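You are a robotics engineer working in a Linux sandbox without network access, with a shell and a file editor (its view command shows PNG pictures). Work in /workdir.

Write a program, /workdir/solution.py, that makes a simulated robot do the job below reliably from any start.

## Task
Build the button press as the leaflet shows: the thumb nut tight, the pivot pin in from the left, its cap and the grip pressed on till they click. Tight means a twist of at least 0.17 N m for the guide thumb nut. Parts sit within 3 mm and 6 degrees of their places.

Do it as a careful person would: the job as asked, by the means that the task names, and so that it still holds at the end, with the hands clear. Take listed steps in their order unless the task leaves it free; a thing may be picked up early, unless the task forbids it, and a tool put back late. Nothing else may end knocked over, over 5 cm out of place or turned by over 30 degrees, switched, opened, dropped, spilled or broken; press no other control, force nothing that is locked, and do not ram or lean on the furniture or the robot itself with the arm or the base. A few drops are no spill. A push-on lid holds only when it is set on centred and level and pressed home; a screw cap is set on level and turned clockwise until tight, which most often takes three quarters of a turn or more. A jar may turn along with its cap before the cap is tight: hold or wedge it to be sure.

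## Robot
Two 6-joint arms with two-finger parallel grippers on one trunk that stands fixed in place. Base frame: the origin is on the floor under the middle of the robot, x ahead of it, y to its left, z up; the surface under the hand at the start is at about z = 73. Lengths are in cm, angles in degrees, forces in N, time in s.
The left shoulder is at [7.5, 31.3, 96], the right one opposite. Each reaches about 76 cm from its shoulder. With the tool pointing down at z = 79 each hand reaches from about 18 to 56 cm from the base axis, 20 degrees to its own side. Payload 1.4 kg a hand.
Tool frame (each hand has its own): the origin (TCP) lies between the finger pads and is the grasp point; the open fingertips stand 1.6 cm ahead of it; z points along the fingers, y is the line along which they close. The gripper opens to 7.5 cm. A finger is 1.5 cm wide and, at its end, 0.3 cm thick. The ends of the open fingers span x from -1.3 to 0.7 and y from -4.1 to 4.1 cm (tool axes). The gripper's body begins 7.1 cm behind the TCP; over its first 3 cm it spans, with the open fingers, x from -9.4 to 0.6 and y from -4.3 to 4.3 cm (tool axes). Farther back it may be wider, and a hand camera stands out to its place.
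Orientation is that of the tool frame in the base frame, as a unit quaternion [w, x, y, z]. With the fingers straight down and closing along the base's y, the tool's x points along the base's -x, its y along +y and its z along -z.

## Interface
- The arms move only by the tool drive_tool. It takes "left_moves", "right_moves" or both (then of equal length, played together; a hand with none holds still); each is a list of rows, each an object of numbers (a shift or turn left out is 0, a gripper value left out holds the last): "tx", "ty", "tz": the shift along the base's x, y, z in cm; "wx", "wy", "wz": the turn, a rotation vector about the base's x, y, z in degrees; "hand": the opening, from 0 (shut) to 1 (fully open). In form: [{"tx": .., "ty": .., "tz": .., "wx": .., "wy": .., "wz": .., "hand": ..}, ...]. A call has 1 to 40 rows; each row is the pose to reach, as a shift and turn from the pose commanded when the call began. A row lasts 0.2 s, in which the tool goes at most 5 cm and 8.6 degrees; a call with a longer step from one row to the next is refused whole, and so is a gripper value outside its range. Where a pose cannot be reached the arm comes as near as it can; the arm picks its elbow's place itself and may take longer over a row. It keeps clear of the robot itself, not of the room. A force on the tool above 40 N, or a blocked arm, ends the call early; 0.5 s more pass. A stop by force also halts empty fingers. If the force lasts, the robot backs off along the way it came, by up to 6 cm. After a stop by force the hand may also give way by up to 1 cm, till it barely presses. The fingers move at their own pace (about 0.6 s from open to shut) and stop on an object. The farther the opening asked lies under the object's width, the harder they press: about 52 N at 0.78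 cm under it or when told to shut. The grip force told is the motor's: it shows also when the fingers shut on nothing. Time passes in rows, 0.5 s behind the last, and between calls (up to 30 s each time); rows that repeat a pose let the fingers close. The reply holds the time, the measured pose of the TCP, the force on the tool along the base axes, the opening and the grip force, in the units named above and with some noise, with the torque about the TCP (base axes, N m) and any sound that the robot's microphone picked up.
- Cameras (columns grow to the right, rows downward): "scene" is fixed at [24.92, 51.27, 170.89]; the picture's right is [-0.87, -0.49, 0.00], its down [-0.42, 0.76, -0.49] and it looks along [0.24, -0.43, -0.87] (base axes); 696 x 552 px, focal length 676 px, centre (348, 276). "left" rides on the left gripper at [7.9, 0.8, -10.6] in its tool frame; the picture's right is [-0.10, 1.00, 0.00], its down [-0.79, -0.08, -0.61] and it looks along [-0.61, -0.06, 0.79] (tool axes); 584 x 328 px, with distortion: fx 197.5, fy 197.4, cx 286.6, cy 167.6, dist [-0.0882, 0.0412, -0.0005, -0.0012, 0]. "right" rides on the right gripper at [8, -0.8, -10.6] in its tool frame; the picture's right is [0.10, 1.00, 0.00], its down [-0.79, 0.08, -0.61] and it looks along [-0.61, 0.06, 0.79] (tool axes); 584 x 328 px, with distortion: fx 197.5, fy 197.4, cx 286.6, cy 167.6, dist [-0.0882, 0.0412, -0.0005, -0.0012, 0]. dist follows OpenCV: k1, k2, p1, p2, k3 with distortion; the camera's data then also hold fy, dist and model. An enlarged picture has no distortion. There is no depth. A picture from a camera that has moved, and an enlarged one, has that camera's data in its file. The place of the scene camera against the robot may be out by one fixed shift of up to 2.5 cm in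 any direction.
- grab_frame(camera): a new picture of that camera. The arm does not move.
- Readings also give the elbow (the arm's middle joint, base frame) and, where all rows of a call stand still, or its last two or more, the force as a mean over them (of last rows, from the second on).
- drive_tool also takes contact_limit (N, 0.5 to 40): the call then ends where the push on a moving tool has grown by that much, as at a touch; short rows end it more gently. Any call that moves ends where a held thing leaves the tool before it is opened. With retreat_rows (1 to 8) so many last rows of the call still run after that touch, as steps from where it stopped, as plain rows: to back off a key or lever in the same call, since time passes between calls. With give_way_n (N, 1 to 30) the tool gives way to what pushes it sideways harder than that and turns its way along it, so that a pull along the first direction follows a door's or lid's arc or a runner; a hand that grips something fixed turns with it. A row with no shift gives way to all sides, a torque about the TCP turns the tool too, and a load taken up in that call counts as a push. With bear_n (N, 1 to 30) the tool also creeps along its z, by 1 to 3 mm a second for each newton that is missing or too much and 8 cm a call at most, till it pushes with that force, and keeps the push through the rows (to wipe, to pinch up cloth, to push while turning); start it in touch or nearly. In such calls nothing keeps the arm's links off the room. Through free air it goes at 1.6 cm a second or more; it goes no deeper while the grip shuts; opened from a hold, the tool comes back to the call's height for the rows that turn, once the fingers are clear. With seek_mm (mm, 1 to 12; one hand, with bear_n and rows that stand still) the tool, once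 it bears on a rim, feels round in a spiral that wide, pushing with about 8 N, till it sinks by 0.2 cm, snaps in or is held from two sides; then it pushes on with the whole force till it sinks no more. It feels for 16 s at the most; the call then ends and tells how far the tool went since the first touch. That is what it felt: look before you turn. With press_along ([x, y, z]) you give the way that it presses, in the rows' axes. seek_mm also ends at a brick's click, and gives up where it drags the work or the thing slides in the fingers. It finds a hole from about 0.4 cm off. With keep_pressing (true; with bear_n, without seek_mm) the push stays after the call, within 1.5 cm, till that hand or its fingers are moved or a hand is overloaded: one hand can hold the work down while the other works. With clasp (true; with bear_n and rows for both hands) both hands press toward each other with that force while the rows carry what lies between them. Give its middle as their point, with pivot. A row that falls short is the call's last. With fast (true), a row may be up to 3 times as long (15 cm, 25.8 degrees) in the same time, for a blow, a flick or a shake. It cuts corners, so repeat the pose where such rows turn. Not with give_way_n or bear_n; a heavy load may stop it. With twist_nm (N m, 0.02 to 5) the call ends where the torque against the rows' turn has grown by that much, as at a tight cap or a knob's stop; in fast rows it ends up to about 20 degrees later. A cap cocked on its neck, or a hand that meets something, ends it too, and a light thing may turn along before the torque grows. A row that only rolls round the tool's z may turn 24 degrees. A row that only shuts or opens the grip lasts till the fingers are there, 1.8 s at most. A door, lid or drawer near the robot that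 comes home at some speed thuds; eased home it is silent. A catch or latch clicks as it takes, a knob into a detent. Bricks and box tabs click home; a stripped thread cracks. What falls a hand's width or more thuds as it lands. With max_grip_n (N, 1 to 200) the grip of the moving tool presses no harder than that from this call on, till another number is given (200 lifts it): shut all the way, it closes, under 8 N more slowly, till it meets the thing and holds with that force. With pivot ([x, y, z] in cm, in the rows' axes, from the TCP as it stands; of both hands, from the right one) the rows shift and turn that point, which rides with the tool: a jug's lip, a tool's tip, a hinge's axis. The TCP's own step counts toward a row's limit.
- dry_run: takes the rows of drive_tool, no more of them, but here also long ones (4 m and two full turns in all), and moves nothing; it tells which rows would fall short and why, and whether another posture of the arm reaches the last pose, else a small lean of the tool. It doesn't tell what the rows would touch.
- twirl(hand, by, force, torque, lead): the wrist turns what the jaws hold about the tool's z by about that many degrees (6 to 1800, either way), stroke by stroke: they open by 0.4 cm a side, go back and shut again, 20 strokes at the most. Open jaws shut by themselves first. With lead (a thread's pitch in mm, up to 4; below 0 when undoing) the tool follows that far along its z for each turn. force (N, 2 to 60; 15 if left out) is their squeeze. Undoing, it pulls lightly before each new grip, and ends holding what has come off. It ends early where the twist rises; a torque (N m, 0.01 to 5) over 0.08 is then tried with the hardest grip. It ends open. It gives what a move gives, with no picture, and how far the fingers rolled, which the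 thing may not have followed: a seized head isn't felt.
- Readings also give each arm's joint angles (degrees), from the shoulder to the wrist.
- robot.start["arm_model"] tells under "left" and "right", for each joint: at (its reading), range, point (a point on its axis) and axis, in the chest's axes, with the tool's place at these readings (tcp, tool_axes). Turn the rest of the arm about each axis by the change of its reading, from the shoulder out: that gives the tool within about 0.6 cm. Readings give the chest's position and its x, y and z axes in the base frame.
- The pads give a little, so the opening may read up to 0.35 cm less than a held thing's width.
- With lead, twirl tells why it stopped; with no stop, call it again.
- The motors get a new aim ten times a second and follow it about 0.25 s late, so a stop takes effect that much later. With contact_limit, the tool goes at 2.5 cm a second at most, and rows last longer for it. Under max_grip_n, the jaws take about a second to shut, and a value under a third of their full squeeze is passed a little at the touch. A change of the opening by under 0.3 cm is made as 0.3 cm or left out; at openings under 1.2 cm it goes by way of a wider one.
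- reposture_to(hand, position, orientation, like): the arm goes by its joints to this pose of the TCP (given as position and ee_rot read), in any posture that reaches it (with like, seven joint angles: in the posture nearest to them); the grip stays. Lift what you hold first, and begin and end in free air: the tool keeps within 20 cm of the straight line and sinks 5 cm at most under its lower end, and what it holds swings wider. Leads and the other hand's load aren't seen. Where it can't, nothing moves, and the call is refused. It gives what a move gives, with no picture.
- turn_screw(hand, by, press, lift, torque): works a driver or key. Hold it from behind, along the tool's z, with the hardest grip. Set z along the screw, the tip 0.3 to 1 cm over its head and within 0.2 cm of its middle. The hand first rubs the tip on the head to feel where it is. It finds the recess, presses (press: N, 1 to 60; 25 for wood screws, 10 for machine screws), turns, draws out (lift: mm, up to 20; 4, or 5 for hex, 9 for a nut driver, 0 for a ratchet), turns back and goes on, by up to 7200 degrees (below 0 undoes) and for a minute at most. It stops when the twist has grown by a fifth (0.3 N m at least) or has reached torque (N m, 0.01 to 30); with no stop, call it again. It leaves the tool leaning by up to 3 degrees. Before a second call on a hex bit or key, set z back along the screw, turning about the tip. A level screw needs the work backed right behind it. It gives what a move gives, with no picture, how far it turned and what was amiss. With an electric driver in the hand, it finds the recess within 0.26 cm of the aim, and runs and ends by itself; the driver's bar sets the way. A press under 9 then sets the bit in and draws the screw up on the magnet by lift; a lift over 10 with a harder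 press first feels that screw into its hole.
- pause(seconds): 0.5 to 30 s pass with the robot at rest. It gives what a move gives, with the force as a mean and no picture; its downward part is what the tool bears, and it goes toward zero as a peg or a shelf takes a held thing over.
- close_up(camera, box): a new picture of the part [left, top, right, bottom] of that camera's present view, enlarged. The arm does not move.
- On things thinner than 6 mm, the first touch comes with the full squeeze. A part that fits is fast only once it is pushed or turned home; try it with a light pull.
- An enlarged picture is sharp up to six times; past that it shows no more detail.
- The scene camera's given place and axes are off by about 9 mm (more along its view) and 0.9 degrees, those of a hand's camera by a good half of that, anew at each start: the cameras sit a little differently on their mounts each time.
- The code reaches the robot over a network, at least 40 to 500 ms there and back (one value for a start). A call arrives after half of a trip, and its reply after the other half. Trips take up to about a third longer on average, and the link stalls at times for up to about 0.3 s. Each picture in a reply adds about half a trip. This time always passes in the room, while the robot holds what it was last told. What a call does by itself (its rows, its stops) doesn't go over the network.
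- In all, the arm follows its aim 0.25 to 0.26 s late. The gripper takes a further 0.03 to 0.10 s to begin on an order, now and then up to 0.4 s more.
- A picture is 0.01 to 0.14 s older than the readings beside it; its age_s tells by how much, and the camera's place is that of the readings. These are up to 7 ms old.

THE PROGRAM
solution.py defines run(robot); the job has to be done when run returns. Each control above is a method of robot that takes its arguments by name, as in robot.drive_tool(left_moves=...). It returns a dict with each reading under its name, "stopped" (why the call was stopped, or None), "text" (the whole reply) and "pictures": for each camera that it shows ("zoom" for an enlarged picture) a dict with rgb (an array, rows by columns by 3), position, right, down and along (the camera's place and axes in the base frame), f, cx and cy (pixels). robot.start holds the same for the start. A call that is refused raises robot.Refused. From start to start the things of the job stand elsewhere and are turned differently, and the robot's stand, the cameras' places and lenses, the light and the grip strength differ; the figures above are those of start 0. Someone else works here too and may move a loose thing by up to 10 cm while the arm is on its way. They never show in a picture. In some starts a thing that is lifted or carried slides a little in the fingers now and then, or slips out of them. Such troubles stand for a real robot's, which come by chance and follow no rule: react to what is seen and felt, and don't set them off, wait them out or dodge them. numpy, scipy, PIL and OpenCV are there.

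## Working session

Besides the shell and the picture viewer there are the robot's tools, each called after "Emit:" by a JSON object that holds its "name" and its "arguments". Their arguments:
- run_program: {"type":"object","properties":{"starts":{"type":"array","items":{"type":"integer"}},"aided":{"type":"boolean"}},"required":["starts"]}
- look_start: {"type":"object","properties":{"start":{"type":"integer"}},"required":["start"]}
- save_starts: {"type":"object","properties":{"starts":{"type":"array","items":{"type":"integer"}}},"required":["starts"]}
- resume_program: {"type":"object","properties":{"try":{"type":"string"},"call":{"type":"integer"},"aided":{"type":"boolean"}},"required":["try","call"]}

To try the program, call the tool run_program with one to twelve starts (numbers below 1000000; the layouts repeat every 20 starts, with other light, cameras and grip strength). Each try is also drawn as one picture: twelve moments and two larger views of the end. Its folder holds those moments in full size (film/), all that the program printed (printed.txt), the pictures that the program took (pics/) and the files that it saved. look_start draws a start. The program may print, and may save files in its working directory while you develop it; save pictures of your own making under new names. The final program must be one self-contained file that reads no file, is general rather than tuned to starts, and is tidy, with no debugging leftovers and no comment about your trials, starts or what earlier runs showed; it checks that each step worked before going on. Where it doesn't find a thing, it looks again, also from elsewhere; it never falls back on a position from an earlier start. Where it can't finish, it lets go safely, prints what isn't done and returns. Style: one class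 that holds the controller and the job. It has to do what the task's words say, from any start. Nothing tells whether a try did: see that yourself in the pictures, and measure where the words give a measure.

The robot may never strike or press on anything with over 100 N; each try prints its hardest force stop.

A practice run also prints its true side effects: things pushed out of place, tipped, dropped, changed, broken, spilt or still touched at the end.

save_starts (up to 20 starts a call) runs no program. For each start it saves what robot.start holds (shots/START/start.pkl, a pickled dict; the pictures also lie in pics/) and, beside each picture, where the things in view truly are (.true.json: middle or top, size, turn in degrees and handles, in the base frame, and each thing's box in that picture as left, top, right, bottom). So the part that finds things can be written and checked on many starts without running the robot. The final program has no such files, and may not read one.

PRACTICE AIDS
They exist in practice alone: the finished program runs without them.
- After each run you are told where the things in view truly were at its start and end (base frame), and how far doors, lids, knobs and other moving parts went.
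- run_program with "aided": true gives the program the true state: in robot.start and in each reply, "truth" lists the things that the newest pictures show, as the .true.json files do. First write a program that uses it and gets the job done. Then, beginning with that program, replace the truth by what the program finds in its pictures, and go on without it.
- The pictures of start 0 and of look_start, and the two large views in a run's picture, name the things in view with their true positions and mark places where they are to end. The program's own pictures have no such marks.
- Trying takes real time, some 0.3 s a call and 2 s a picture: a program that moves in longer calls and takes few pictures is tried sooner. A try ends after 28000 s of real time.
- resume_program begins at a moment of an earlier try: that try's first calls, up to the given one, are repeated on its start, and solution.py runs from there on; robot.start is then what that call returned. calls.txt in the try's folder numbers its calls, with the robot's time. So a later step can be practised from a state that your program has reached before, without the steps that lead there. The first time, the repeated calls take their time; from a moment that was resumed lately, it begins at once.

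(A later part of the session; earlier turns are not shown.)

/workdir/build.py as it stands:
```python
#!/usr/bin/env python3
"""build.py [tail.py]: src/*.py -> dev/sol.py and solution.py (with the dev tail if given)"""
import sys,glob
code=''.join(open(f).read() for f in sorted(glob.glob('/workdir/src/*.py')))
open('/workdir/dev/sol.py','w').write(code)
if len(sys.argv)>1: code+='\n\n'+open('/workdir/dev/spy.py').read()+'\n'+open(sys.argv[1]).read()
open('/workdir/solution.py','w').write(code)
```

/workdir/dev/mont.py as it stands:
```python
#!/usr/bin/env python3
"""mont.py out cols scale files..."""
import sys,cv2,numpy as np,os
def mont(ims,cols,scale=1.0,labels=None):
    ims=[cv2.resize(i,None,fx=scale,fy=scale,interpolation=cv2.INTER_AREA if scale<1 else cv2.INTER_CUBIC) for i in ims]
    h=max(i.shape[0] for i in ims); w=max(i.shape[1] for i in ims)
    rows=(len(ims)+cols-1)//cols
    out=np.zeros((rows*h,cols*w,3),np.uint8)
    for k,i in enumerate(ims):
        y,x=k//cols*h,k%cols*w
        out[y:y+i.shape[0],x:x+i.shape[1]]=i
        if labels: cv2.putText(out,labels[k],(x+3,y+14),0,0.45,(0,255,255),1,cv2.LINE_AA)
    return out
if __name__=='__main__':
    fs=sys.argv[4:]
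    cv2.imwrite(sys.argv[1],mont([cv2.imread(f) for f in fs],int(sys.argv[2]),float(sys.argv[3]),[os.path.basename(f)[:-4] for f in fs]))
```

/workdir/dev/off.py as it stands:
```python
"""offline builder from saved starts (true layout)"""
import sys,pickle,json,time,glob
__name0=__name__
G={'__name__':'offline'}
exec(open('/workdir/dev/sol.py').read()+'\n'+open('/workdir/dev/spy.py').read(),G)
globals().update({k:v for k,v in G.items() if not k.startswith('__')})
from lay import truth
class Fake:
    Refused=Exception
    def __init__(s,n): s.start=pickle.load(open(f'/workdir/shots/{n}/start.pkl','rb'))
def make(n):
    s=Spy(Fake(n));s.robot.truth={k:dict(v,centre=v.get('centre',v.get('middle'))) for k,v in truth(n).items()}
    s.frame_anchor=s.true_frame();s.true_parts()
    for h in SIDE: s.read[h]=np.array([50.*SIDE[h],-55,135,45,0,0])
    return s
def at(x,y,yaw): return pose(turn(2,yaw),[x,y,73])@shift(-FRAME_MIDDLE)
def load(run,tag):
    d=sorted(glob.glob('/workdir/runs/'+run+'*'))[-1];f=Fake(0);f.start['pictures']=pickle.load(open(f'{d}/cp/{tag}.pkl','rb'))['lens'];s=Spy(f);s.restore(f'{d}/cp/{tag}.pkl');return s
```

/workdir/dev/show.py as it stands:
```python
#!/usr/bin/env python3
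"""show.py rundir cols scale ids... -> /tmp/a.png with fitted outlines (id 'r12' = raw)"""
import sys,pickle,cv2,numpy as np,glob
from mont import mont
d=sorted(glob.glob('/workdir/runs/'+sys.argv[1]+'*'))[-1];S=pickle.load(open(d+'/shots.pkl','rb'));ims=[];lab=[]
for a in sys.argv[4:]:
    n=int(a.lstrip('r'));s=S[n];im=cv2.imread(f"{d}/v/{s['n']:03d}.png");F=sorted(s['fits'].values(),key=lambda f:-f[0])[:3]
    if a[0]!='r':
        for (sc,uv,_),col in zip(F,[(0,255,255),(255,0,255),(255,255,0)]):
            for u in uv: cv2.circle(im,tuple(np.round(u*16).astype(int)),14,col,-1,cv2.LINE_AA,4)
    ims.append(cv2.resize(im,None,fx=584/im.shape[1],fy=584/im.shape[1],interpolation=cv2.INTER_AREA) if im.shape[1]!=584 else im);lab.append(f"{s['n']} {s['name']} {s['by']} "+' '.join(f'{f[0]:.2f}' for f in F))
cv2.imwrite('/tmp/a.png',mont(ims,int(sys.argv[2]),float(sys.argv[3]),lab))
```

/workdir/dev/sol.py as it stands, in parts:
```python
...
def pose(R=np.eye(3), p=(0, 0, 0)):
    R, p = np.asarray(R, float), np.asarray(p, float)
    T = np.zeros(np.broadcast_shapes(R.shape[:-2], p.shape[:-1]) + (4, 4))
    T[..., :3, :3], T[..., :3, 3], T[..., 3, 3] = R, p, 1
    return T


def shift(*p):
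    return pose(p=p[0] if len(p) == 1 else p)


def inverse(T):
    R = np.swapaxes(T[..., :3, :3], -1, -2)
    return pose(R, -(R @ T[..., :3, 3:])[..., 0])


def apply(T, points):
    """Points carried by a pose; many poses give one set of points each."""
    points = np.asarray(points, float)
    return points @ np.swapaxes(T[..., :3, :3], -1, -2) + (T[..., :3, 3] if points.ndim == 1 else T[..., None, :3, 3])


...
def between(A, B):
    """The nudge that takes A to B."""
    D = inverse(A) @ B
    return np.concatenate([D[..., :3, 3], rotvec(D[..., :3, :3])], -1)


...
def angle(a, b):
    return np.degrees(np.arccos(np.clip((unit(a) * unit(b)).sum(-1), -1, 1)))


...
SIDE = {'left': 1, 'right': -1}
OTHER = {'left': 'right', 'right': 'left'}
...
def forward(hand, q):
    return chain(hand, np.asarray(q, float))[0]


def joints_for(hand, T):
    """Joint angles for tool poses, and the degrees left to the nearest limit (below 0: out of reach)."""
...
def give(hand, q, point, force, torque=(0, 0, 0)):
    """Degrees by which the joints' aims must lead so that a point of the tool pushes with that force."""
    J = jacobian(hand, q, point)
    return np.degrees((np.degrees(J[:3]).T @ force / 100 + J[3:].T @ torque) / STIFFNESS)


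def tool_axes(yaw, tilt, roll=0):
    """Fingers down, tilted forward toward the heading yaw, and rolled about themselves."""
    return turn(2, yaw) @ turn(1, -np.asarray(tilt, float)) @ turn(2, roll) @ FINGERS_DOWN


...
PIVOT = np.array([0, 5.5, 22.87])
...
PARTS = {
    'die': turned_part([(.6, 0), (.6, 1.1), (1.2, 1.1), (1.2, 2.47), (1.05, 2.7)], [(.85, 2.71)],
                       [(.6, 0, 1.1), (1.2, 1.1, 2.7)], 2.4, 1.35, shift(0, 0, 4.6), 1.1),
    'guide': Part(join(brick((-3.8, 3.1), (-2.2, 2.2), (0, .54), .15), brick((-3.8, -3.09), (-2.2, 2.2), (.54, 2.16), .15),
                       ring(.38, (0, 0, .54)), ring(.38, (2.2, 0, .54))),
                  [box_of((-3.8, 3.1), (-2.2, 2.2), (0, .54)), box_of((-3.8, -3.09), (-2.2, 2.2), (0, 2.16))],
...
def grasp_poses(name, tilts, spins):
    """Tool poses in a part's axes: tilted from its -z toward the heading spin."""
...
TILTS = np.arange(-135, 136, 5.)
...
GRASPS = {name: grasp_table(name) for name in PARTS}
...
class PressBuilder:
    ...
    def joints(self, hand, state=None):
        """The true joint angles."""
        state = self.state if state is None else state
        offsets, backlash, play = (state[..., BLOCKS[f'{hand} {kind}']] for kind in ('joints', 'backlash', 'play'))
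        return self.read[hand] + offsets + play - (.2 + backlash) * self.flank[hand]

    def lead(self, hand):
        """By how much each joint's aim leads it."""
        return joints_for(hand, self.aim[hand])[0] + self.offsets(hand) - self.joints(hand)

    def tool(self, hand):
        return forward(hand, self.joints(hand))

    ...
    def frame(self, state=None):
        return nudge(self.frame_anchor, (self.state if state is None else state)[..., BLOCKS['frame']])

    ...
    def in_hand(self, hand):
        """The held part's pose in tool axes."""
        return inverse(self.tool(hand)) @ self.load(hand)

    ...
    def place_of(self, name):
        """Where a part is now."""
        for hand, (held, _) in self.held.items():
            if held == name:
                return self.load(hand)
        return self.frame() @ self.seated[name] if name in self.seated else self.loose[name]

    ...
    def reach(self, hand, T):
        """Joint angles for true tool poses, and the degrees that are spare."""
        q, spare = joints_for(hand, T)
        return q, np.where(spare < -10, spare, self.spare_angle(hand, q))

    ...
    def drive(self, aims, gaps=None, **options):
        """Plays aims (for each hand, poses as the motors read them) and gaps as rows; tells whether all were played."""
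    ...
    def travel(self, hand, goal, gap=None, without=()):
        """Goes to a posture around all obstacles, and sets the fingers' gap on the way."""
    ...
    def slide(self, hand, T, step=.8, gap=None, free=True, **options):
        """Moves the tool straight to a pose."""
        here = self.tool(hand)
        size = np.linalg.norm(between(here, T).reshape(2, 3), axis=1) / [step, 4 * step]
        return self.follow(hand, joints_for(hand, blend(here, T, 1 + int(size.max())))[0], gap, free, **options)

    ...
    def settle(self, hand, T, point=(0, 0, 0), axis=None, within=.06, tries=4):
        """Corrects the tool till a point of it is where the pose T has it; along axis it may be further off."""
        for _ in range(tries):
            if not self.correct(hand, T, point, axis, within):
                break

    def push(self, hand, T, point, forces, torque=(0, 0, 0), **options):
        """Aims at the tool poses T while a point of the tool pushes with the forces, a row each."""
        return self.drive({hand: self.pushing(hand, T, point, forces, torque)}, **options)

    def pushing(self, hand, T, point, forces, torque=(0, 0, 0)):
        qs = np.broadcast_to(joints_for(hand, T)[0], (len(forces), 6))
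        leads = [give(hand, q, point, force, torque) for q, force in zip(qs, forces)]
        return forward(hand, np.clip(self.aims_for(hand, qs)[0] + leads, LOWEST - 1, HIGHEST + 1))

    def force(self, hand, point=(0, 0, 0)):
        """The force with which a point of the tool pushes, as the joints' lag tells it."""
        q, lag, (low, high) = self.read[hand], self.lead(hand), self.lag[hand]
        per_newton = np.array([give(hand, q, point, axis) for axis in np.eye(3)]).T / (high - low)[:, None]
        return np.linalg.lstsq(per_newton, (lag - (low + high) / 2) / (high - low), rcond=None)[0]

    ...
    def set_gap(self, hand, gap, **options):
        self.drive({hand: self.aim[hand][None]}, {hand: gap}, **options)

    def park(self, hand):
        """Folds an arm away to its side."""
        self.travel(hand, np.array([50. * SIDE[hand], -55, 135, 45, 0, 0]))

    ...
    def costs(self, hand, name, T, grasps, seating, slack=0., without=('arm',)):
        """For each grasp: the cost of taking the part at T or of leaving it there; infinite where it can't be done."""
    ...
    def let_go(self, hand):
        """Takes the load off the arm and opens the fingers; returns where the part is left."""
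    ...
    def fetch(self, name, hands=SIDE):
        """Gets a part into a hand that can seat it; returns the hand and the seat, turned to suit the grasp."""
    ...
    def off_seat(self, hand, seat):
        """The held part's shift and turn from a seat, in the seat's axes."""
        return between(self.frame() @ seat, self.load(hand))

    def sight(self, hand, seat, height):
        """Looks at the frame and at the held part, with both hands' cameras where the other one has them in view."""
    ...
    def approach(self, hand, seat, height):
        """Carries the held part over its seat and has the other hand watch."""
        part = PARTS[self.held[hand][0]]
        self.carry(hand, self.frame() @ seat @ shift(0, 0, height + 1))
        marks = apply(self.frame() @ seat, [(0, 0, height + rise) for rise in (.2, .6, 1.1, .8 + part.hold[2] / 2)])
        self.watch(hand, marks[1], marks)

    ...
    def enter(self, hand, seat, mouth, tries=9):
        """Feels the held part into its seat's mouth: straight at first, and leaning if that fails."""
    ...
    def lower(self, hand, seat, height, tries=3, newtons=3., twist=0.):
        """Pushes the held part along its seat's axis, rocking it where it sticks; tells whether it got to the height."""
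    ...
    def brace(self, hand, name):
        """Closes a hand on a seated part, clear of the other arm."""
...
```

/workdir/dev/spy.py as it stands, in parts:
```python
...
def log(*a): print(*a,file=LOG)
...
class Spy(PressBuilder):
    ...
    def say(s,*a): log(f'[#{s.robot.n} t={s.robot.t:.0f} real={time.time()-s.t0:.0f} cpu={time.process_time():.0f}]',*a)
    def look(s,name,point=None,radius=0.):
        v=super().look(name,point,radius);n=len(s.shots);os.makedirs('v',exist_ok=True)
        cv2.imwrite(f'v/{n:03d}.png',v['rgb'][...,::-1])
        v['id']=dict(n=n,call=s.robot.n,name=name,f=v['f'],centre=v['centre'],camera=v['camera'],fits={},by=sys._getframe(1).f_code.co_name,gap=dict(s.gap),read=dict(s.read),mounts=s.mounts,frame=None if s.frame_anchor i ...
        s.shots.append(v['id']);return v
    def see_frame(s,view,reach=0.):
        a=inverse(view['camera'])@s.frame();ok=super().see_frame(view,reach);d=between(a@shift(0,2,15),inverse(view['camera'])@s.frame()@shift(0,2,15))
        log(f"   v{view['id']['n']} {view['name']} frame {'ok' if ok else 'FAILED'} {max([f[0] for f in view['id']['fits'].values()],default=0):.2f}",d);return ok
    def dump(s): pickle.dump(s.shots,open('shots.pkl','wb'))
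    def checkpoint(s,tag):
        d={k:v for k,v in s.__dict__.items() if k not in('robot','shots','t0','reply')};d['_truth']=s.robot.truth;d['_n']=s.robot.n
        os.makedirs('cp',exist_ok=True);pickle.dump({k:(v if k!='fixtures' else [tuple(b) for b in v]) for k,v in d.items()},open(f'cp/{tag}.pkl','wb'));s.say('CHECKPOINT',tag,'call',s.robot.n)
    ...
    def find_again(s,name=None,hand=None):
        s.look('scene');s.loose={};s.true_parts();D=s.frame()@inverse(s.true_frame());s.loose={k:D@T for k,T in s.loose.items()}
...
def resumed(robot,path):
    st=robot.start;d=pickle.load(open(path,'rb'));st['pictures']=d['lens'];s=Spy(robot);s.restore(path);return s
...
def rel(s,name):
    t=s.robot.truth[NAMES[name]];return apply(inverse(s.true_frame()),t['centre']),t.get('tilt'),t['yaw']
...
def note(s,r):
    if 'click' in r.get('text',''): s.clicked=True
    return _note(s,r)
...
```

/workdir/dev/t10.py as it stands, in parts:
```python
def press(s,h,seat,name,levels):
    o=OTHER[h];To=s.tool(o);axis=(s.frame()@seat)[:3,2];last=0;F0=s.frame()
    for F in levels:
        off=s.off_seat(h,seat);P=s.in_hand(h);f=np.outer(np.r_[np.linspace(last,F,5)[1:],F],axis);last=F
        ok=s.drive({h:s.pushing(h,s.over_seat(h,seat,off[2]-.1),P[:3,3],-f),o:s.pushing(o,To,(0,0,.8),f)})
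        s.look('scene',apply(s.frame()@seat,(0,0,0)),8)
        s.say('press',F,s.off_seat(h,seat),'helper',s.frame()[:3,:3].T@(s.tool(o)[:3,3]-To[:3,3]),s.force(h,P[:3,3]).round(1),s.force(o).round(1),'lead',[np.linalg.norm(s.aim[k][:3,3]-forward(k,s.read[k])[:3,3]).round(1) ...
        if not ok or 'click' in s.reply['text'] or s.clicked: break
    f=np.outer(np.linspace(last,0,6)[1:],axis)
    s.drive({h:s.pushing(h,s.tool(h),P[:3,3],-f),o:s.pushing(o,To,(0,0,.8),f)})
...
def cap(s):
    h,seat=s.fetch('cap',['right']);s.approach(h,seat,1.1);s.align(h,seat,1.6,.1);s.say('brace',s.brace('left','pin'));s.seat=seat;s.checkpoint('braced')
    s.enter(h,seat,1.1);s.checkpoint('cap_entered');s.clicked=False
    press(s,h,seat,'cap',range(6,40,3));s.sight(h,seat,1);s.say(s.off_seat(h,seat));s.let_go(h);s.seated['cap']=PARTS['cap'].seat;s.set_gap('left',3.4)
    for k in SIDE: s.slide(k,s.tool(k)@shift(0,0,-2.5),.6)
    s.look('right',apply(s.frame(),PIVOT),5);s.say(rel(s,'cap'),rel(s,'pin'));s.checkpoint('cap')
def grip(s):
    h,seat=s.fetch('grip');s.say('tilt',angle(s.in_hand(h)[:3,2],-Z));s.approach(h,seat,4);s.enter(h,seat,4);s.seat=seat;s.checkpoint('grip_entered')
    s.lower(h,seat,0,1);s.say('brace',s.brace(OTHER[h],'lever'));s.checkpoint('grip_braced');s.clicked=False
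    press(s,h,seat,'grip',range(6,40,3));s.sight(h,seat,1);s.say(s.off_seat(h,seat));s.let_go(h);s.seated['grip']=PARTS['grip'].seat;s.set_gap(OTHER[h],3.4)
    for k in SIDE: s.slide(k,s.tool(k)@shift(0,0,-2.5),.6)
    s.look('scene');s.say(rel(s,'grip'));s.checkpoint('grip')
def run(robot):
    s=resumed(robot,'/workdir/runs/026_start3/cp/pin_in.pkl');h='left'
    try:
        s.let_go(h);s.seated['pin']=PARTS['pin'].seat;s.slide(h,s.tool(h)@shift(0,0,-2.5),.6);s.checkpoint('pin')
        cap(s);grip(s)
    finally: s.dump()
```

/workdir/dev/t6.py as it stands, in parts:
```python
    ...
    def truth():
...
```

```bash
cd /workdir; cat runs/029_start3/log.txt
```

```text
[#407 t=485 real=1 cpu=1] start cap 3.02 pin -0.08 d 3.1 tilt 0 [(array([-4.,  3.,  1.]), None, np.float64(0.5)), (array([-3., -2.,  2.]), None, np.float64(0.3))]
t: 486.6
left_position: [49.16, -7.74, 97.83]
left_ee_rot: [0.662, 0.675, 0.323, -0.04]
left_ft_force: [-12.6, 18.0, 5.3]
left_mean force: [-11.93, 14.88, 4.26]
left_torque: [0.17, 0.1, -0.36]
left_finger_gap: 1.87
left_gripper_force: 57.6
left_joint angles: [35.8, 28.5, 0.0, 115.3, -45.7, 58.3, -65.3]
left_elbow: [17.8, 21.4, 119.19]
right_position: [50.34, -15.22, 96.64]
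right_ee_rot: [-0.389, 0.541, 0.595, 0.448]
right_ft_force: [4.4, -8.7, 0.7]
right_mean force: [2.89, -7.34, 0.33]
right_torque: [-0.04, 0.04, 0.01]
right_finger_gap: 1.87
right_gripper_force: 58.1
right_joint angles: [-3.1, 48.1, 0.0, 76.2, 61.3, 17.2, 77.3]
right_elbow: [27.58, -31.21, 113.61]
left joints allow a turn about the tool's z of: [50.0, -180.0]
right joints allow a turn about the tool's z of: [40.0, -200.0]
chest position: [-0.05, 0.02, 96.0]
chest axes: [[1.0, 0.0, 0.0004], [0.0, 1.0, -0.0003], [-0.0004, 0.0003, 1.0]]
[#409 t=487 real=5 cpu=1] clasp 15 cap 2.95 pin -0.15 d 3.1 tilt 0 [(array([-6.,  5.,  3.]), None, np.float64(0.5)), (array([-18.,  -8.,   2.]), None, np.float64(0.4))]
t: 488.2
left_position: [50.29, -7.86, 98.05]
left_ee_rot: [0.66, 0.673, 0.333, -0.028]
left_ft_force: [-17.1, 25.8, 8.2]
left_mean force: [-17.28, 25.37, 7.61]
left_torque: [0.53, 0.16, -0.64]
left_finger_gap: 1.87
left_gripper_force: 57.9
left_joint angles: [35.7, 29.5, 0.0, 112.5, -43.5, 59.9, -65.7]
left_elbow: [18.21, 21.2, 119.01]
right_position: [51.06, -14.99, 97.06]
right_ee_rot: [-0.375, 0.544, 0.591, 0.463]
right_ft_force: [4.5, -8.7, 0.7]
right_mean force: [6.27, -10.76, 0.34]
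right_torque: [-0.06, 0.05, -0.08]
right_finger_gap: 1.87
right_gripper_force: 57.9
right_joint angles: [-2.8, 45.5, 0.0, 80.1, 51.4, 16.9, 84.7]
right_elbow: [26.78, -30.99, 114.48]
left joints allow a turn about the tool's z of: [50.0, -180.0]
right joints allow a turn about the tool's z of: [30.0, -210.0]
chest position: [-0.05, 0.03, 96.0]
chest axes: [[1.0, 0.0, 0.0005], [0.0, 1.0, -0.0004], [-0.0005, 0.0004, 1.0]]
[#411 t=488 real=11 cpu=1] clasp 22 cap 3.07 pin 0.06 d 3.01 tilt 2 [(array([-16.,  15.,   8.]), None, np.float64(1.6)), (array([-38., -16.,  -1.]), None, np.float64(1.0))]
   ! #412 drive_tool stopped in row 5 (left hand): the force on the tool passed its limit at 40 N (the readings are from after the stop); the commanded pose is now the measured one ['stopped in row 5 (left hand): the force on the tool passed its limit at 40 N (the readings are from after the stop); the commanded pose is now the measured one']
t: 489.8
left_position: [51.34, -7.14, 98.13]
left_ee_rot: [0.653, 0.679, 0.335, -0.014]
left_ft_force: [-6.3, 10.6, 3.0]
left_mean force: [-20.83, 30.64, 9.85]
left_torque: [0.54, 0.04, -0.42]
left_finger_gap: 1.89
left_gripper_force: 58.0
left_joint angles: [34.6, 29.6, 0.0, 111.1, -40.9, 60.0, -67.4]
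left_elbow: [18.4, 21.49, 118.98]
right_position: [51.61, -15.1, 97.1]
right_ee_rot: [-0.364, 0.547, 0.59, 0.469]
right_ft_force: [0.8, -0.9, -0.6]
right_mean force: [8.17, -12.24, 0.59]
right_torque: [0.06, -0.01, 0.05]
right_finger_gap: 1.87
right_gripper_force: 58.0
right_joint angles: [-2.9, 44.8, 0.0, 81.1, 47.2, 17.3, 87.9]
right_elbow: [26.6, -31.02, 114.7]
left joints allow a turn about the tool's z of: [50.0, -180.0]
right joints allow a turn about the tool's z of: [30.0, -210.0]
chest position: [-0.04, 0.02, 96.0]
chest axes: [[1.0, 0.0, 0.0003], [0.0, 1.0, -0.0004], [-0.0003, 0.0004, 1.0]]
stops so far: 1, the hardest at 40 N
stopped in row 5 (left hand): the force on the tool passed its limit at 40 N (the readings are from after the stop); the commanded pose is now the measured one
[#413 t=490 real=17 cpu=1] clasp 30 cap 3.35 pin -0.06 d 3.41 tilt 2 [(array([-15.,  11.,   9.]), None, np.float64(2.7)), (array([-47., -18.,  -4.]), None, np.float64(1.5))]
```

```bash
cd /workdir; cat > /tmp/st.py <<'EOF'
import sys;sys.path.insert(0,'/workdir/dev')
from off import *
s=load('028','cap_entered')
for hand,name,sign in (('left','pin',1),('right','cap',-1)):
    T=s.frame()@PARTS[name].seat;G=GRASPS[name]
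    cost=s.costs(hand,name,T,G,True,.3)
    axis=-T[:3,2]
    for i,t in enumerate(TILTS):
        rows=[]
        for j in np.flatnonzero(np.isfinite(cost[i])):
            q=joints_for(hand,T@G[i,j])[0];g=give(hand,q,(0,0,.8),30*axis);d=between(forward(hand,q),forward(hand,q+g))
            rows.append((np.linalg.norm(d[:3]).round(1),np.linalg.norm(d[3:]).round(),cost[i,j].round(1),j*10-180,g.round()))
        if rows and t%10==0: print(hand,t,min(rows,key=lambda r:r[0]),'| cheapest',min(rows,key=lambda r:r[2])[:4])
print(s.joints('left'),give('left',s.joints('left'),(0,0,.8),-30*(s.frame()@PARTS['pin'].seat)[:3,2]))
EOF
python /tmp/st.py | sed 's/np.float64//g;s/np.int64//g'
```

```text
left -50.0 ((17.9), (37.0), (1.9), (-80), array([ -9.,   0.,  -4.,  -5., -28.,   0.])) | cheapest ((19.7), (40.0), (1.0), (-40))
left -40.0 ((16.4), (34.0), (3.8), (-90), array([ -9.,   0.,  -3.,  -0., -25.,  -0.])) | cheapest ((17.3), (35.0), (0.0), (-70))
left -30.0 ((13.7), (28.0), (2.2), (0), array([ -9.,   0.,  -2., -17., -13.,  -0.])) | cheapest ((15.7), (31.0), (0.1), (-70))
left -20.0 ((11.0), (21.0), (1.8), (10), array([ -9.,   0.,  -2., -13.,  -7.,   0.])) | cheapest ((13.9), (27.0), (0.1), (-70))
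left -10.0 ((8.5), (9.0), (4.2), (40), array([-9.,  0., -2., -7.,  5.,  0.])) | cheapest ((12.1), (22.0), (0.2), (-60))
left 0.0 ((8.4), (7.0), (3.5), (30), array([-9.,  0., -2., -3.,  4.,  0.])) | cheapest ((10.0), (15.0), (1.0), (-40))
left 10.0 ((9.3), (11.0), (3.9), (-100), array([-9.,  0., -2., -0., -2., -0.])) | cheapest ((9.3), (11.0), (3.9), (-100))
left 20.0 ((9.4), (12.0), (3.7), (90), array([-9.,  0., -2.,  0., -3.,  0.])) | cheapest ((9.4), (12.0), (2.0), (110))
left 30.0 ((10.7), (17.0), (2.4), (90), array([-9.,  0., -2., -0., -8.,  0.])) | cheapest ((10.9), (18.0), (0.5), (110))
left 40.0 ((12.3), (22.0), (2.1), (90), array([ -9.,   0.,  -3.,  -0., -13.,   0.])) | cheapest ((12.6), (23.0), (0.1), (110))
left 50.0 ((13.8), (27.0), (2.3), (90), array([ -9.,   0.,  -3.,  -0., -18.,   0.])) | cheapest ((14.4), (28.0), (0.1), (110))
left 60.0 ((15.7), (32.0), (2.3), (100), array([ -9.,   0.,  -3.,  -4., -22.,   0.])) | cheapest ((16.2), (32.0), (0.2), (110))
left 70.0 ((17.7), (36.0), (0.5), (110), array([ -9.,   0.,  -4., -10., -25.,   0.])) | cheapest ((17.7), (36.0), (0.5), (110))
left 80.0 ((18.1), (38.0), (3.3), (100), array([ -9.,   0.,  -4.,  -6., -28.,  -0.])) | cheapest ((18.8), (38.0), (1.2), (110))
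right -50.0 ((15.1), (31.0), (0.9), (-180), array([10., -0., -1., -5., 27., -0.])) | cheapest ((15.4), (36.0), (0.3), (-140))
right -40.0 ((13.8), (28.0), (0.4), (-180), array([10., -0., -0., -2., 25., -0.])) | cheapest ((14.2), (34.0), (0.1), (-110))
right -30.0 ((12.4), (24.0), (0.5), (-180), array([10., -0., -0., -0., 22., -0.])) | cheapest ((12.5), (25.0), (0.2), (-170))
right -20.0 ((10.9), (19.0), (1.1), (-180), array([10., -0.,  0.,  1., 17.,  0.])) | cheapest ((11.0), (20.0), (0.2), (-170))
right 10.0 ((7.8), (10.0), (1.7), (20), array([10., -0.,  0.,  1., -2., -0.])) | cheapest ((7.8), (10.0), (1.7), (20))
right 20.0 ((7.8), (9.0), (0.6), (0), array([10., -0.,  0.,  2.,  3., -0.])) | cheapest ((7.8), (10.0), (0.2), (10))
right 30.0 ((8.5), (12.0), (0.2), (0), array([10., -0.,  0.,  2.,  8.,  0.])) | cheapest ((8.5), (12.0), (0.2), (0))
right 40.0 ((9.7), (16.0), (0.2), (0), array([10., -0.,  0.,  2., 13.,  0.])) | cheapest ((9.7), (16.0), (0.2), (0))
right 50.0 ((11.1), (20.0), (0.2), (0), array([10., -0.,  0.,  1., 18., -0.])) | cheapest ((11.2), (22.0), (0.1), (10))
right 60.0 ((12.6), (24.0), (0.3), (0), array([10., -0., -0., -1., 22.,  0.])) | cheapest ((12.7), (26.0), (0.1), (10))
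right 70.0 ((14.0), (28.0), (0.7), (0), array([10., -0., -0., -3., 25.,  0.])) | cheapest ((14.4), (34.0), (0.0), (60))
right 80.0 ((15.5), (32.0), (0.0), (10), array([10., -0., -1., -6., 28., -0.])) | cheapest ((15.5), (32.0), (0.0), (10))
right 90.0 ((16.4), (40.0), (1.3), (80), array([10., -0., -2., -3., 30.,  0.])) | cheapest ((16.9), (37.0), (0.8), (30))
[-35.17  28.73 115.84 -42.25 -32.6  -68.27] [ -8.86   0.    -3.08  -7.14 -16.63   0.03]
```

```bash
cd /workdir; cat > dev/t11.py <<'EOF'
def show(s,tag):
    s.look('scene',apply(s.frame(),PIVOT),6);a,b=rel(s,'cap')[0],rel(s,'pin')[0]
    s.say(tag,'cap',a[0].round(2),'pin',b[0].round(2),'d',(a-b)[0].round(2),'tilt',s.robot.truth['press frame'].get('tilt'),*[f"{s.force(k).round(0)} {s.last.get(k+'_ft_force')} {between(s.aim[k],forward(k,s.read[k])).reshape(2,3).__pow__(2).sum(1)**.5}" for k in SIDE])
def run(robot):
    s=resumed(robot,'/workdir/runs/028_start3/cp/cap_entered.pkl');h='right';o='left';seat=s.seat;s.last={}
    try:
        s.clicked=False;show(s,'start')
        s.set_gap(o,3.4);s.slide(o,s.tool(o)@shift(0,0,-2.5),.6)
        T=s.place_of('pin');G=grasp_poses('pin',np.array(20.),np.array(110.))
        s.travel(o,s.reach(o,T@G@shift(0,0,-2))[0]);s.see_frame(s.look(o,T[:3,3],10));T=s.place_of('pin');s.slide(o,T@G,.7);s.settle(o,T@G,within=.12);s.set_gap(o,0)
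        To=s.tool(o);axis=(s.frame()@seat)[:3,2];last=0;Th=s.tool(h);P=s.in_hand(h)
        for F in (5,10,15,20,23,26,29,32,35,38):
            f=np.r_[np.linspace(last,F,5)[1:],F];last=F
            ok=s.drive({h:s.pushing(h,s.tool(h),P[:3,3],np.outer(-f,axis)),o:s.pushing(o,s.tool(o),(0,0,.8),np.outer(f+2,axis))});s.last=s.reply
            show(s,F)
            if s.clicked or not ok: break
        if ok:
            f=np.outer(np.linspace(last,0,6)[1:],axis);s.drive({h:s.pushing(h,s.tool(h),P[:3,3],-f),o:s.pushing(o,s.tool(o),(0,0,.8),f)})
        show(s,'off')
        for F in (2,4,6):
            f=np.full(3,-F);ok=s.drive({h:s.pushing(h,s.tool(h),P[:3,3],np.outer(-f,axis)),o:s.pushing(o,s.tool(o),(0,0,.8),np.outer(f,axis))});s.last=s.reply
            show(s,-F)
            if s.off_seat(h,seat)[2]>.5: break
    finally: s.dump()
EOF
python build.py dev/t11.py
```

```text
(no output)
```

Emit:
{"name": "resume_program", "arguments": {"try": "028_start3", "call": 406, "aided": true}}

```text
start 3: the program ran to its end; ended at 521 s after 36 calls; force stops 0; side effects: press pivot is still touched; press pivot cap is still touched; picture: runs/030_start3/film.png
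truly, at the start (base frame, cm): press frame middle [49.3, -12.7, 85.1], turned -87.0 degrees; lower die middle [45.3, 7.1, 76.4], turned -87.0 degrees; guide bush middle [34.0, 21.4, 74.8], turned -100.0 degrees; return spring middle [29.9, -4.2, 74.2], turned 41.0 degrees; press ram middle [52.9, 21.7, 78.0], turned 144.0 degrees; press lever middle [34.8, -25.6, 74.0], turned -2.0 degrees; pivot pin middle [45.1, 12.6, 77.0], turned -87.0 degrees; edge guide middle [39.9, -54.3, 74.1], turned -12.0 degrees; pivot cap middle [49.3, -30.1, 73.8], turned 38.0 degrees; lever grip middle [56.9, -38.7, 74.4], turned 19.0 degrees; guide thumb nut middle [32.7, -42.9, 73.9], turned -13.0 degrees; pink coat button middle [56.2, 48.2, 74.2], turned 146.0 degrees; die block middle [45.1, 12.6, 74.6], turned -87.0 degrees; blue coat button middle [56.3, 52.5, 74.2], turned -82.0 degrees; black coat button middle [60.5, 48.1, 74.2], turned 12.0 degrees; teal coat button middle [60.3, 52.4, 74.2], turned -28.0 degrees
truly, at the end (base frame, cm): press frame middle [49.3, -12.7, 85.1], turned -87.0 degrees; lower die middle [45.3, 7.1, 76.4], turned -87.0 degrees; guide bush middle [44.9, -11.1, 89.5], turned -102.0 degrees; return spring middle [44.9, -11.1, 92.5], turned -3.0 degrees; press ram middle [44.9, -11.1, 89.7], turned 104.0 degrees; press lever middle [42.9, -11.4, 95.7], turned -87.0 degrees; pivot pin middle [50.5, -10.7, 95.7], turned 3.0 degrees; edge guide middle [45.2, -17.5, 79.8], turned -87.0 degrees; pivot cap middle [50.7, -13.7, 95.7], turned 3.0 degrees; die block middle [45.1, 12.6, 74.6], turned -87.0 degrees; leaflet middle [77.5, 7.7, 86.3], turned -99.0 degrees
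```

```bash
cd /workdir; cat runs/030_start3/log.txt
```

```text
[#407 t=485 real=1 cpu=1] start cap 3.02 pin -0.08 d 3.1 tilt 0 [-4.  3.  1.] None [0.54 1.17] [-3. -2.  2.] None [0.29 1.5 ]
   v1 left frame ok 0.59 [-0.05 -0.02  0.01 -0.01 -0.    0.08]
   settle in 3
[#419 t=503 real=45 cpu=1] 5 cap 2.92 pin -0.08 d 3.0 tilt 0 [ 0. -6.  0.] [0.3, 5.4, -1.0] [1.84 2.3 ] [0. 5. 0.] [-4.9, -2.5, -0.6] [1.19 1.53]
[#421 t=505 real=50 cpu=1] 10 cap 2.92 pin -0.08 d 3.0 tilt 0 [  0. -11.   1.] [0.2, 9.2, -0.2] [3.37 4.49] [-2.  9.  1.] [3.3, -10.8, 0.1] [2.39 3.12]
[#423 t=507 real=55 cpu=1] 15 cap 2.92 pin -0.08 d 3.01 tilt 0 [  0. -16.   1.] [-2.4, 16.0, 1.0] [4.91 6.3 ] [-2. 14.  1.] [2.2, -13.7, -0.6] [3.7  4.68]
[#425 t=508 real=61 cpu=1] 20 cap 2.92 pin -0.08 d 3.0 tilt 0 [  1. -21.   1.] [-0.4, 19.2, 0.0] [6.45 8.23] [-2. 19.  1.] [-2.3, -16.8, 0.4] [4.94 6.14]
[#427 t=510 real=67 cpu=1] 23 cap 2.92 pin -0.08 d 3.01 tilt 0 [  1. -24.   1.] [0.3, 22.5, -1.0] [7.42 9.36] [-1. 23.  1.] [-1.3, -20.6, -0.4] [5.83 7.06]
[#429 t=512 real=74 cpu=1] 26 cap 2.92 pin -0.08 d 3.01 tilt 0 [  1. -27.   1.] [-0.9, 26.7, -0.3] [ 8.31 10.58] [-1. 25.  1.] [2.4, -23.8, -0.4] [6.59 8.06]
   ! #430 drive_tool None ['heard: snap']
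[#431 t=513 real=80 cpu=1] 29 cap 2.82 pin -0.08 d 2.91 tilt 0 [  1. -30.   1.] [-3.4, 30.5, 0.6] [ 9.21 11.47] [-1. 28.  1.] [0.1, -23.9, -1.6] [7.33 8.94]
[#433 t=515 real=86 cpu=2] 32 cap 2.82 pin -0.08 d 2.91 tilt 0 [  1. -33.   2.] [-2.1, 31.7, -0.2] [10.13 12.62] [-2. 31.  2.] [2.3, -30.6, -0.6] [8.15 9.93]
   ! #434 drive_tool stopped in row 3 (right hand): the arm was blocked; the commanded pose is now the measured one ['stopped in row 3 (right hand): the arm was blocked; the commanded pose is now the measured one']
[#435 t=516 real=92 cpu=2] 35 cap 2.82 pin -0.18 d 3.01 tilt 0 [-0.  0.  0.] [-1.9, 5.0, -1.0] [0. 0.] [-0. -0. -0.] [1.0, -5.7, 0.0] [0. 0.]
[#436 t=516 real=92 cpu=2] off cap 2.82 pin -0.18 d 3.01 tilt 0 [-0.  0.  0.] [-1.9, 5.0, -1.0] [0. 0.] [-0. -0. -0.] [1.0, -5.7, 0.0] [0. 0.]
[#438 t=518 real=96 cpu=2] -2 cap 2.82 pin -0.18 d 3.01 tilt 0 [-0.  2. -0.] [-1.6, 2.3, 0.2] [0.55 0.94] [-1. -2.  0.] [-1.8, -2.7, -0.7] [0.49 0.91]
[#440 t=519 real=99 cpu=2] -4 cap 2.82 pin -0.18 d 3.01 tilt 0 [-0.  4. -0.] [-0.7, -0.8, -1.4] [1.  1.3] [ 1. -3. -0.] [-4.8, 1.1, -0.8] [0.87 1.41]
[#442 t=520 real=102 cpu=2] -6 cap 2.82 pin -0.18 d 3.01 tilt 0 [-0.  5. -0.] [0.2, -0.1, -0.2] [1.36 1.94] [ 0. -5. -0.] [-3.6, 1.8, -1.7] [1.22 1.64]
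```

```bash
cd /workdir; sed -i "s/if 'click' in r.get('text',''): s.clicked=True/if 'click' in r.get('text','') or 'snap' in r.get('text',''): s.clicked=True/" dev/spy.py; python - <<'EOF'
s=open('dev/t10.py').read()
s=s[:s.index('_note=')]+'''def grip(s):
    s.find_again();h,seat=s.fetch('grip');s.say('tilt',angle(s.in_hand(h)[:3,2],-Z));s.approach(h,seat,4);s.enter(h,seat,4);s.seat=seat;s.checkpoint('grip_entered')
    s.lower(h,seat,0,2);s.sight(h,seat,1);s.say(s.off_seat(h,seat),rel(s,'grip'));s.checkpoint('grip_on');s.say('brace',s.brace(OTHER[h],'lever'));s.checkpoint('grip_braced');s.clicked=False
    press(s,h,seat,'grip',range(6,40,3));s.sight(h,seat,1);s.say(s.off_seat(h,seat));s.let_go(h);s.seated['grip']=PARTS['grip'].seat;s.set_gap(OTHER[h],3.4)
    for k in SIDE: s.slide(k,s.tool(k)@shift(0,0,-2.5),.6)
    s.look('scene');s.say(rel(s,'grip'));s.checkpoint('grip')
def run(robot):
    s=resumed(robot,'/workdir/runs/028_start3/cp/cap.pkl')
    try: grip(s)
    finally: s.dump()
'''
s=s.replace("s.pushing(o,To,(0,0,.8),f)})\n        s.look","s.pushing(o,s.tool(o),(0,0,.8),f)})\n        s.look").replace("'lead',[np.linalg.norm(s.aim[k][:3,3]-forward(k,s.read[k])[:3,3]).round(1) for k in (h,o)]","'lead',s.lead(h).round(),s.lead(o).round()")
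open('dev/t12.py','w').write(s)
EOF
python build.py dev/t12.py
```

```text
(no output)
```

Emit:
{"name": "resume_program", "arguments": {"try": "028_start3", "call": 435, "aided": true}}

```text
start 3: the program crashed; ended at 552 s after 44 calls; force stops 0; side effects: press grip is still touched; picture: runs/031_start3/film.png
truly, at the start (base frame, cm): press frame middle [49.3, -12.7, 85.1], turned -87.0 degrees; lower die middle [45.3, 7.1, 76.4], turned -87.0 degrees; guide bush middle [34.0, 21.4, 74.8], turned -100.0 degrees; return spring middle [29.9, -4.2, 74.2], turned 41.0 degrees; press ram middle [52.9, 21.7, 78.0], turned 144.0 degrees; press lever middle [34.8, -25.6, 74.0], turned -2.0 degrees; pivot pin middle [45.1, 12.6, 77.0], turned -87.0 degrees; edge guide middle [39.9, -54.3, 74.1], turned -12.0 degrees; pivot cap middle [49.3, -30.1, 73.8], turned 38.0 degrees; lever grip middle [56.9, -38.7, 74.4], turned 19.0 degrees; guide thumb nut middle [32.7, -42.9, 73.9], turned -13.0 degrees; pink coat button middle [56.2, 48.2, 74.2], turned 146.0 degrees; die block middle [45.1, 12.6, 74.6], turned -87.0 degrees; blue coat button middle [56.3, 52.5, 74.2], turned -82.0 degrees; black coat button middle [60.5, 48.1, 74.2], turned 12.0 degrees; teal coat button middle [60.3, 52.4, 74.2], turned -28.0 degrees
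truly, at the end (base frame, cm): press frame middle [49.3, -12.7, 85.1], turned -87.0 degrees; lower die middle [45.3, 7.1, 76.4], turned -87.0 degrees; guide bush middle [44.9, -11.1, 89.5], turned -102.0 degrees; return spring middle [44.9, -11.1, 92.5], turned -3.0 degrees; press ram middle [44.9, -11.1, 89.7], turned 104.0 degrees; press lever middle [43.0, -11.1, 95.7], turned -89.0 degrees; pivot pin middle [50.5, -10.8, 95.7], turned 3.0 degrees; edge guide middle [45.2, -17.5, 79.8], turned -87.0 degrees; pivot cap middle [50.7, -13.9, 95.7], turned 4.0 degrees; lever grip middle [33.9, -11.4, 95.7], turned 89.0 degrees; guide thumb nut middle [34.9, -44.4, 74.3], turned 53.0 degrees; die block middle [45.1, 12.6, 74.6], turned -87.0 degrees
Traceback (most recent call last):
  File "solution.py", line 1652, in run
    try: grip(s)
         ~~~~^^^
  File "solution.py", line 1646, in grip
    s.lower(h,seat,0,2);s.sight(h,seat,1);s.say(s.off_seat(h,seat),rel(s,'grip'));s.checkpoint('grip_on');s.say('brace',s.brace(OTHER[h],'lever'));s.checkpoint('grip_braced');s.clicked=False
                                                                                                                        ~~~~~~~^^^^^^^^^^^^^^^^^^
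  File "solution.py", line 1531, in brace
    raise Trouble(f'the {hand} hand cannot hold the {name}')
<run_path>.Trouble: the left hand cannot hold the lever
```

```bash
cd /workdir; cat runs/031_start3/log.txt
```

```text
[#436 t=509 real=1 cpu=1] plan grip right 70 None
   v1 grip loose False 0.32 [0. 0. 0.]
[#439 t=517 real=5 cpu=1] take right grip False gap 4.16 [ -9.  61.  53.  60. -12. -62.]
[#440 t=517 real=6 cpu=2] plan grip right 70 None
   v3 grip loose True 0.33 [ 0.21 -0.73 -0.46]
   v4 grip loose False 0.27 [0. 0. 0.]
   settle in 3
   v5 right held True 0.45 [0.06 0.21 0.39] [ 0.26 -0.76 -0.03]
[#453 t=529 real=15 cpu=2] take right grip True gap 2.07 [-11.  64.  54.  54. -12. -52.]
[#453 t=529 real=15 cpu=2] tilt 69.88323826635892
   v6 right frame ok 0.69 [ 0.01 -0.   -0.01 -0.01 -0.   -0.  ]
   v7 right held True 0.41 [-0.01 -0.02  0.02] [-0.01 -0.   -0.09]
   v8 left frame ok 0.61 [-0.02 -0.01  0.    0.    0.    0.03]
   v9 left held True 0.39 [ 0.01 -0.5   0.26] [-0.02  0.   -0.05]
   settle in 4
   v10 right frame ok 0.73 [ 0.01 -0.01  0.    0.   -0.   -0.01]
   v11 right held True 0.42 [-0.    0.   -0.01] [-0.05  0.01 -0.06]
   v12 left frame ok 0.62 [-0.01 -0.    0.    0.    0.    0.01]
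   v13 left held True 0.35 [ 0.   -0.05  0.03] [0.11 0.   0.02]
   settle in 4
[#474 t=548 real=42 cpu=4] CHECKPOINT grip_entered call 474
   #475 lower [-0.09 -0.06  3.53] -> [-0.24 -0.19 -0.07 -0.71 -0.27  0.07] [ 4.1  1.1 -1.2]
   v14 right frame ok 0.70 [-0.    0.   -0.   -0.    0.    0.01]
   v15 right held True 0.43 [-0.   -0.   -0.03] [-0.32 -0.    0.01]
   v16 left frame ok 0.61 [-0.   -0.    0.    0.    0.    0.01]
   v17 left held True 0.45 [ 0.01 -0.08  0.05] [ 0.1   0.01 -0.11]
[#479 t=551 real=52 cpu=5] [-0.35 -0.19  0.13 -0.96  0.04  0.1 ] (array([ -0.35, -11.06,  22.7 ]), 89, 89.0)
[#479 t=551 real=52 cpu=5] CHECKPOINT grip_on call 479
```

```bash
cd /workdir/dev; python show.py 031 3 0.85 1 3 r4 5 7 9 r8 17 r14; cat > /tmp/st.py <<'EOF'
import sys;sys.path.insert(0,'/workdir/dev')
from off import *
s=load('031','grip_on')
print(s.joints('right'),inverse(s.frame())@s.tool('right'))
T=s.place_of('lever');G=GRASPS['lever'].reshape(-1,4,4)
for w in ((),('arm',)):
    c=s.costs('left','lever',T,G,True,.3,w).reshape(-1,2);print([(t,*r.round(1)) for t,r in zip(TILTS,c) if np.isfinite(r).any()])
q,sp=s.reach('left',T@G);print([(t,*r.round()) for t,r in zip(TILTS,sp.reshape(-1,2)) if r.max()>0])
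EOF
python /tmp/st.py | sed 's/np.float64//g'
```

```text
[ 34.89   6.35 101.09  55.95  -9.7  -30.09] [[  0.    -1.    -0.    -0.32]
 [ -0.94  -0.01   0.33 -10.23]
 [ -0.33   0.    -0.94  23.11]
 [  0.     0.     0.     1.  ]]
[]
[((65.0), (6.9), (inf)), ((70.0), (5.4), (inf)), ((75.0), (4.7), (inf)), ((80.0), (4.8), (inf)), ((85.0), (6.1), (inf))]
[((45.0), (2.0), (-163.0)), ((50.0), (9.0), (-173.0)), ((55.0), (14.0), (-183.0)), ((60.0), (18.0), (-192.0)), ((65.0), (21.0), (-200.0)), ((70.0), (25.0), (-208.0)), ((75.0), (26.0), (-214.0)), ((80.0), (24.0), (-219.0)), ((85.0), (22.0), (-222.0)), ((90.0), (21.0), (-225.0)), ((95.0), (15.0), (-225.0))]
```

View /tmp/a.png

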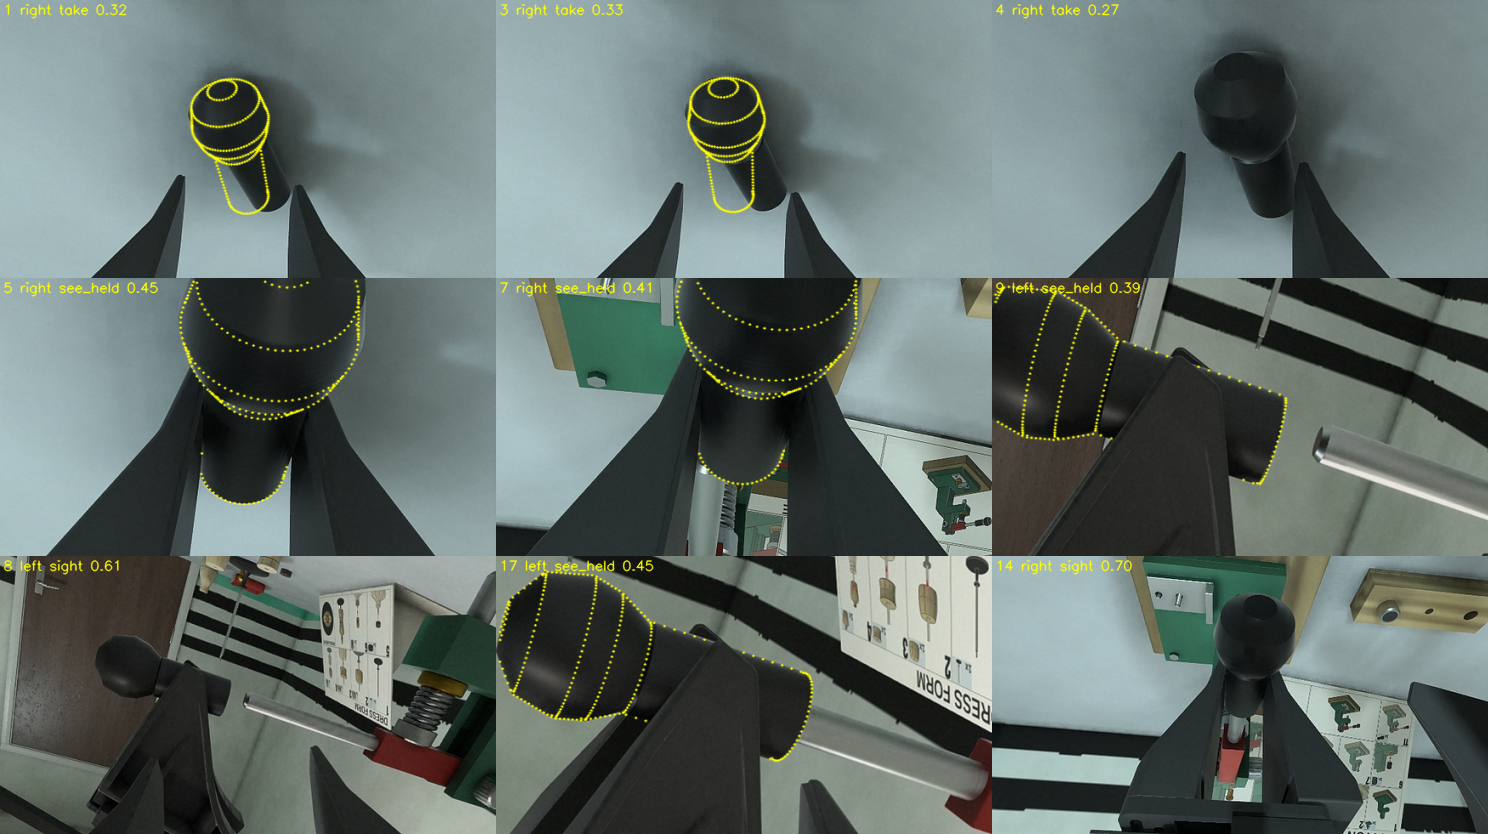

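```bash
cd /workdir; cat > dev/t13.py <<'EOF'
def run(robot):
    s=resumed(robot,'/workdir/runs/031_start3/cp/grip_on.pkl');h='right';o='left';seat=s.seat;s.clicked=False
    def st(tag,k): s.say(tag,s.force(k).round(1),s.reply.get(k+'_ft_force'),'lead',s.lead(k).round(1),np.linalg.norm(between(s.aim[k],forward(k,s.read[k])).reshape(2,3),axis=1),s.tool(k)[:3,3])
    try:
        axis=(s.frame()@seat)[:3,2];last=0;P=s.in_hand(h);T0=s.tool(h)
        for F in (5,7,9,11):
            f=np.r_[np.linspace(last,F,4)[1:],F];last=F
            ok=s.push(h,s.tool(h),P[:3,3],np.outer(-f,axis));st(F,h);s.look('scene');log(s.robot.truth['press frame'],rel(s,'grip'))
            if not ok or s.clicked or np.linalg.norm(s.tool(h)[:3,3]-T0[:3,3])>1: break
        s.push(h,T0,P[:3,3],np.outer(-np.linspace(last,0,5),axis))
        s.let_go(h);s.seated['grip']=PARTS['grip'].seat;s.slide(h,s.tool(h)@shift(0,0,-3),.6);s.park(o);s.checkpoint('grip_loose')
        for tilt in (60,15):
            T=pose(tool_axes(-15,tilt),(52,-48,75));s.travel(h,s.reach(h,shift(0,0,3)@T)[0],0.)
            s.slide(h,T,.5);s.slide(h,shift(0,0,-1.5)@T,.3,free=False);P=(-.3,0,1.6)
            for mode in ('still','moving','bear'):
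                last=0
                for F in (8,12,15,18,21,24,28,32,36):
                    f=np.linspace(last,F,5)[1:];last=F
                    if mode=='still': f=np.r_[f,F,F]
                    kw=dict(bear_n=min(F,30),press_along=[0,0,-1]) if mode=='bear' else {}
                    if mode=='bear': f=np.r_[np.linspace(0,F,8)[1:],F,F]
                    ok=s.push(h,s.tool(h),P,np.outer(f,-Z),**kw);st((tilt,mode,F),h)
                    if mode=='bear': s.push(h,s.tool(h),P,np.outer([2,2],-Z));st('   after',h)
                    if not ok: break
                s.push(h,s.tool(h),P,np.outer([2,2],-Z))
            s.slide(h,shift(0,0,3)@T,.5,free=False)
    finally: s.dump()
EOF
python build.py dev/t13.py
```

```text
(no output)
```

Emit:
{"name": "resume_program", "arguments": {"try": "031_start3", "call": 479, "aided": true}}

```text
start 3: the program ran to its end; ended at 675 s after 71 calls; force stops 0; side effects: none; picture: runs/032_start3/film.png
truly, at the start (base frame, cm): press frame middle [49.3, -12.7, 85.1], turned -87.0 degrees; lower die middle [45.3, 7.1, 76.4], turned -87.0 degrees; guide bush middle [34.0, 21.4, 74.8], turned -100.0 degrees; return spring middle [29.9, -4.2, 74.2], turned 41.0 degrees; press ram middle [52.9, 21.7, 78.0], turned 144.0 degrees; press lever middle [34.8, -25.6, 74.0], turned -2.0 degrees; pivot pin middle [45.1, 12.6, 77.0], turned -87.0 degrees; edge guide middle [39.9, -54.3, 74.1], turned -12.0 degrees; pivot cap middle [49.3, -30.1, 73.8], turned 38.0 degrees; lever grip middle [56.9, -38.7, 74.4], turned 19.0 degrees; guide thumb nut middle [32.7, -42.9, 73.9], turned -13.0 degrees; pink coat button middle [56.2, 48.2, 74.2], turned 146.0 degrees; die block middle [45.1, 12.6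, 74.6], turned -87.0 degrees; blue coat button middle [56.3, 52.5, 74.2], turned -82.0 degrees; black coat button middle [60.5, 48.1, 74.2], turned 12.0 degrees; teal coat button middle [60.3, 52.4, 74.2], turned -28.0 degrees
truly, at the end (base frame, cm): press frame middle [49.3, -12.7, 85.1], turned -87.0 degrees; lower die middle [45.3, 7.1, 76.4], turned -87.0 degrees; guide bush middle [44.9, -11.1, 89.5], turned -102.0 degrees; return spring middle [44.9, -11.1, 92.5], turned -3.0 degrees; press ram middle [44.9, -11.1, 89.7], turned 104.0 degrees; press lever middle [43.0, -11.1, 95.7], turned -89.0 degrees; pivot pin middle [50.5, -10.8, 95.7], turned 3.0 degrees; edge guide middle [45.2, -17.5, 79.8], turned -87.0 degrees; pivot cap middle [50.7, -13.9, 95.7], turned 4.0 degrees; lever grip middle [33.7, -11.4, 95.6], turned 95.0 degrees; guide thumb nut middle [32.0, -44.1, 74.2], turned 66.0 degrees; leaflet middle [75.9, -87.0, 86.3], turned -90.0 degrees
```

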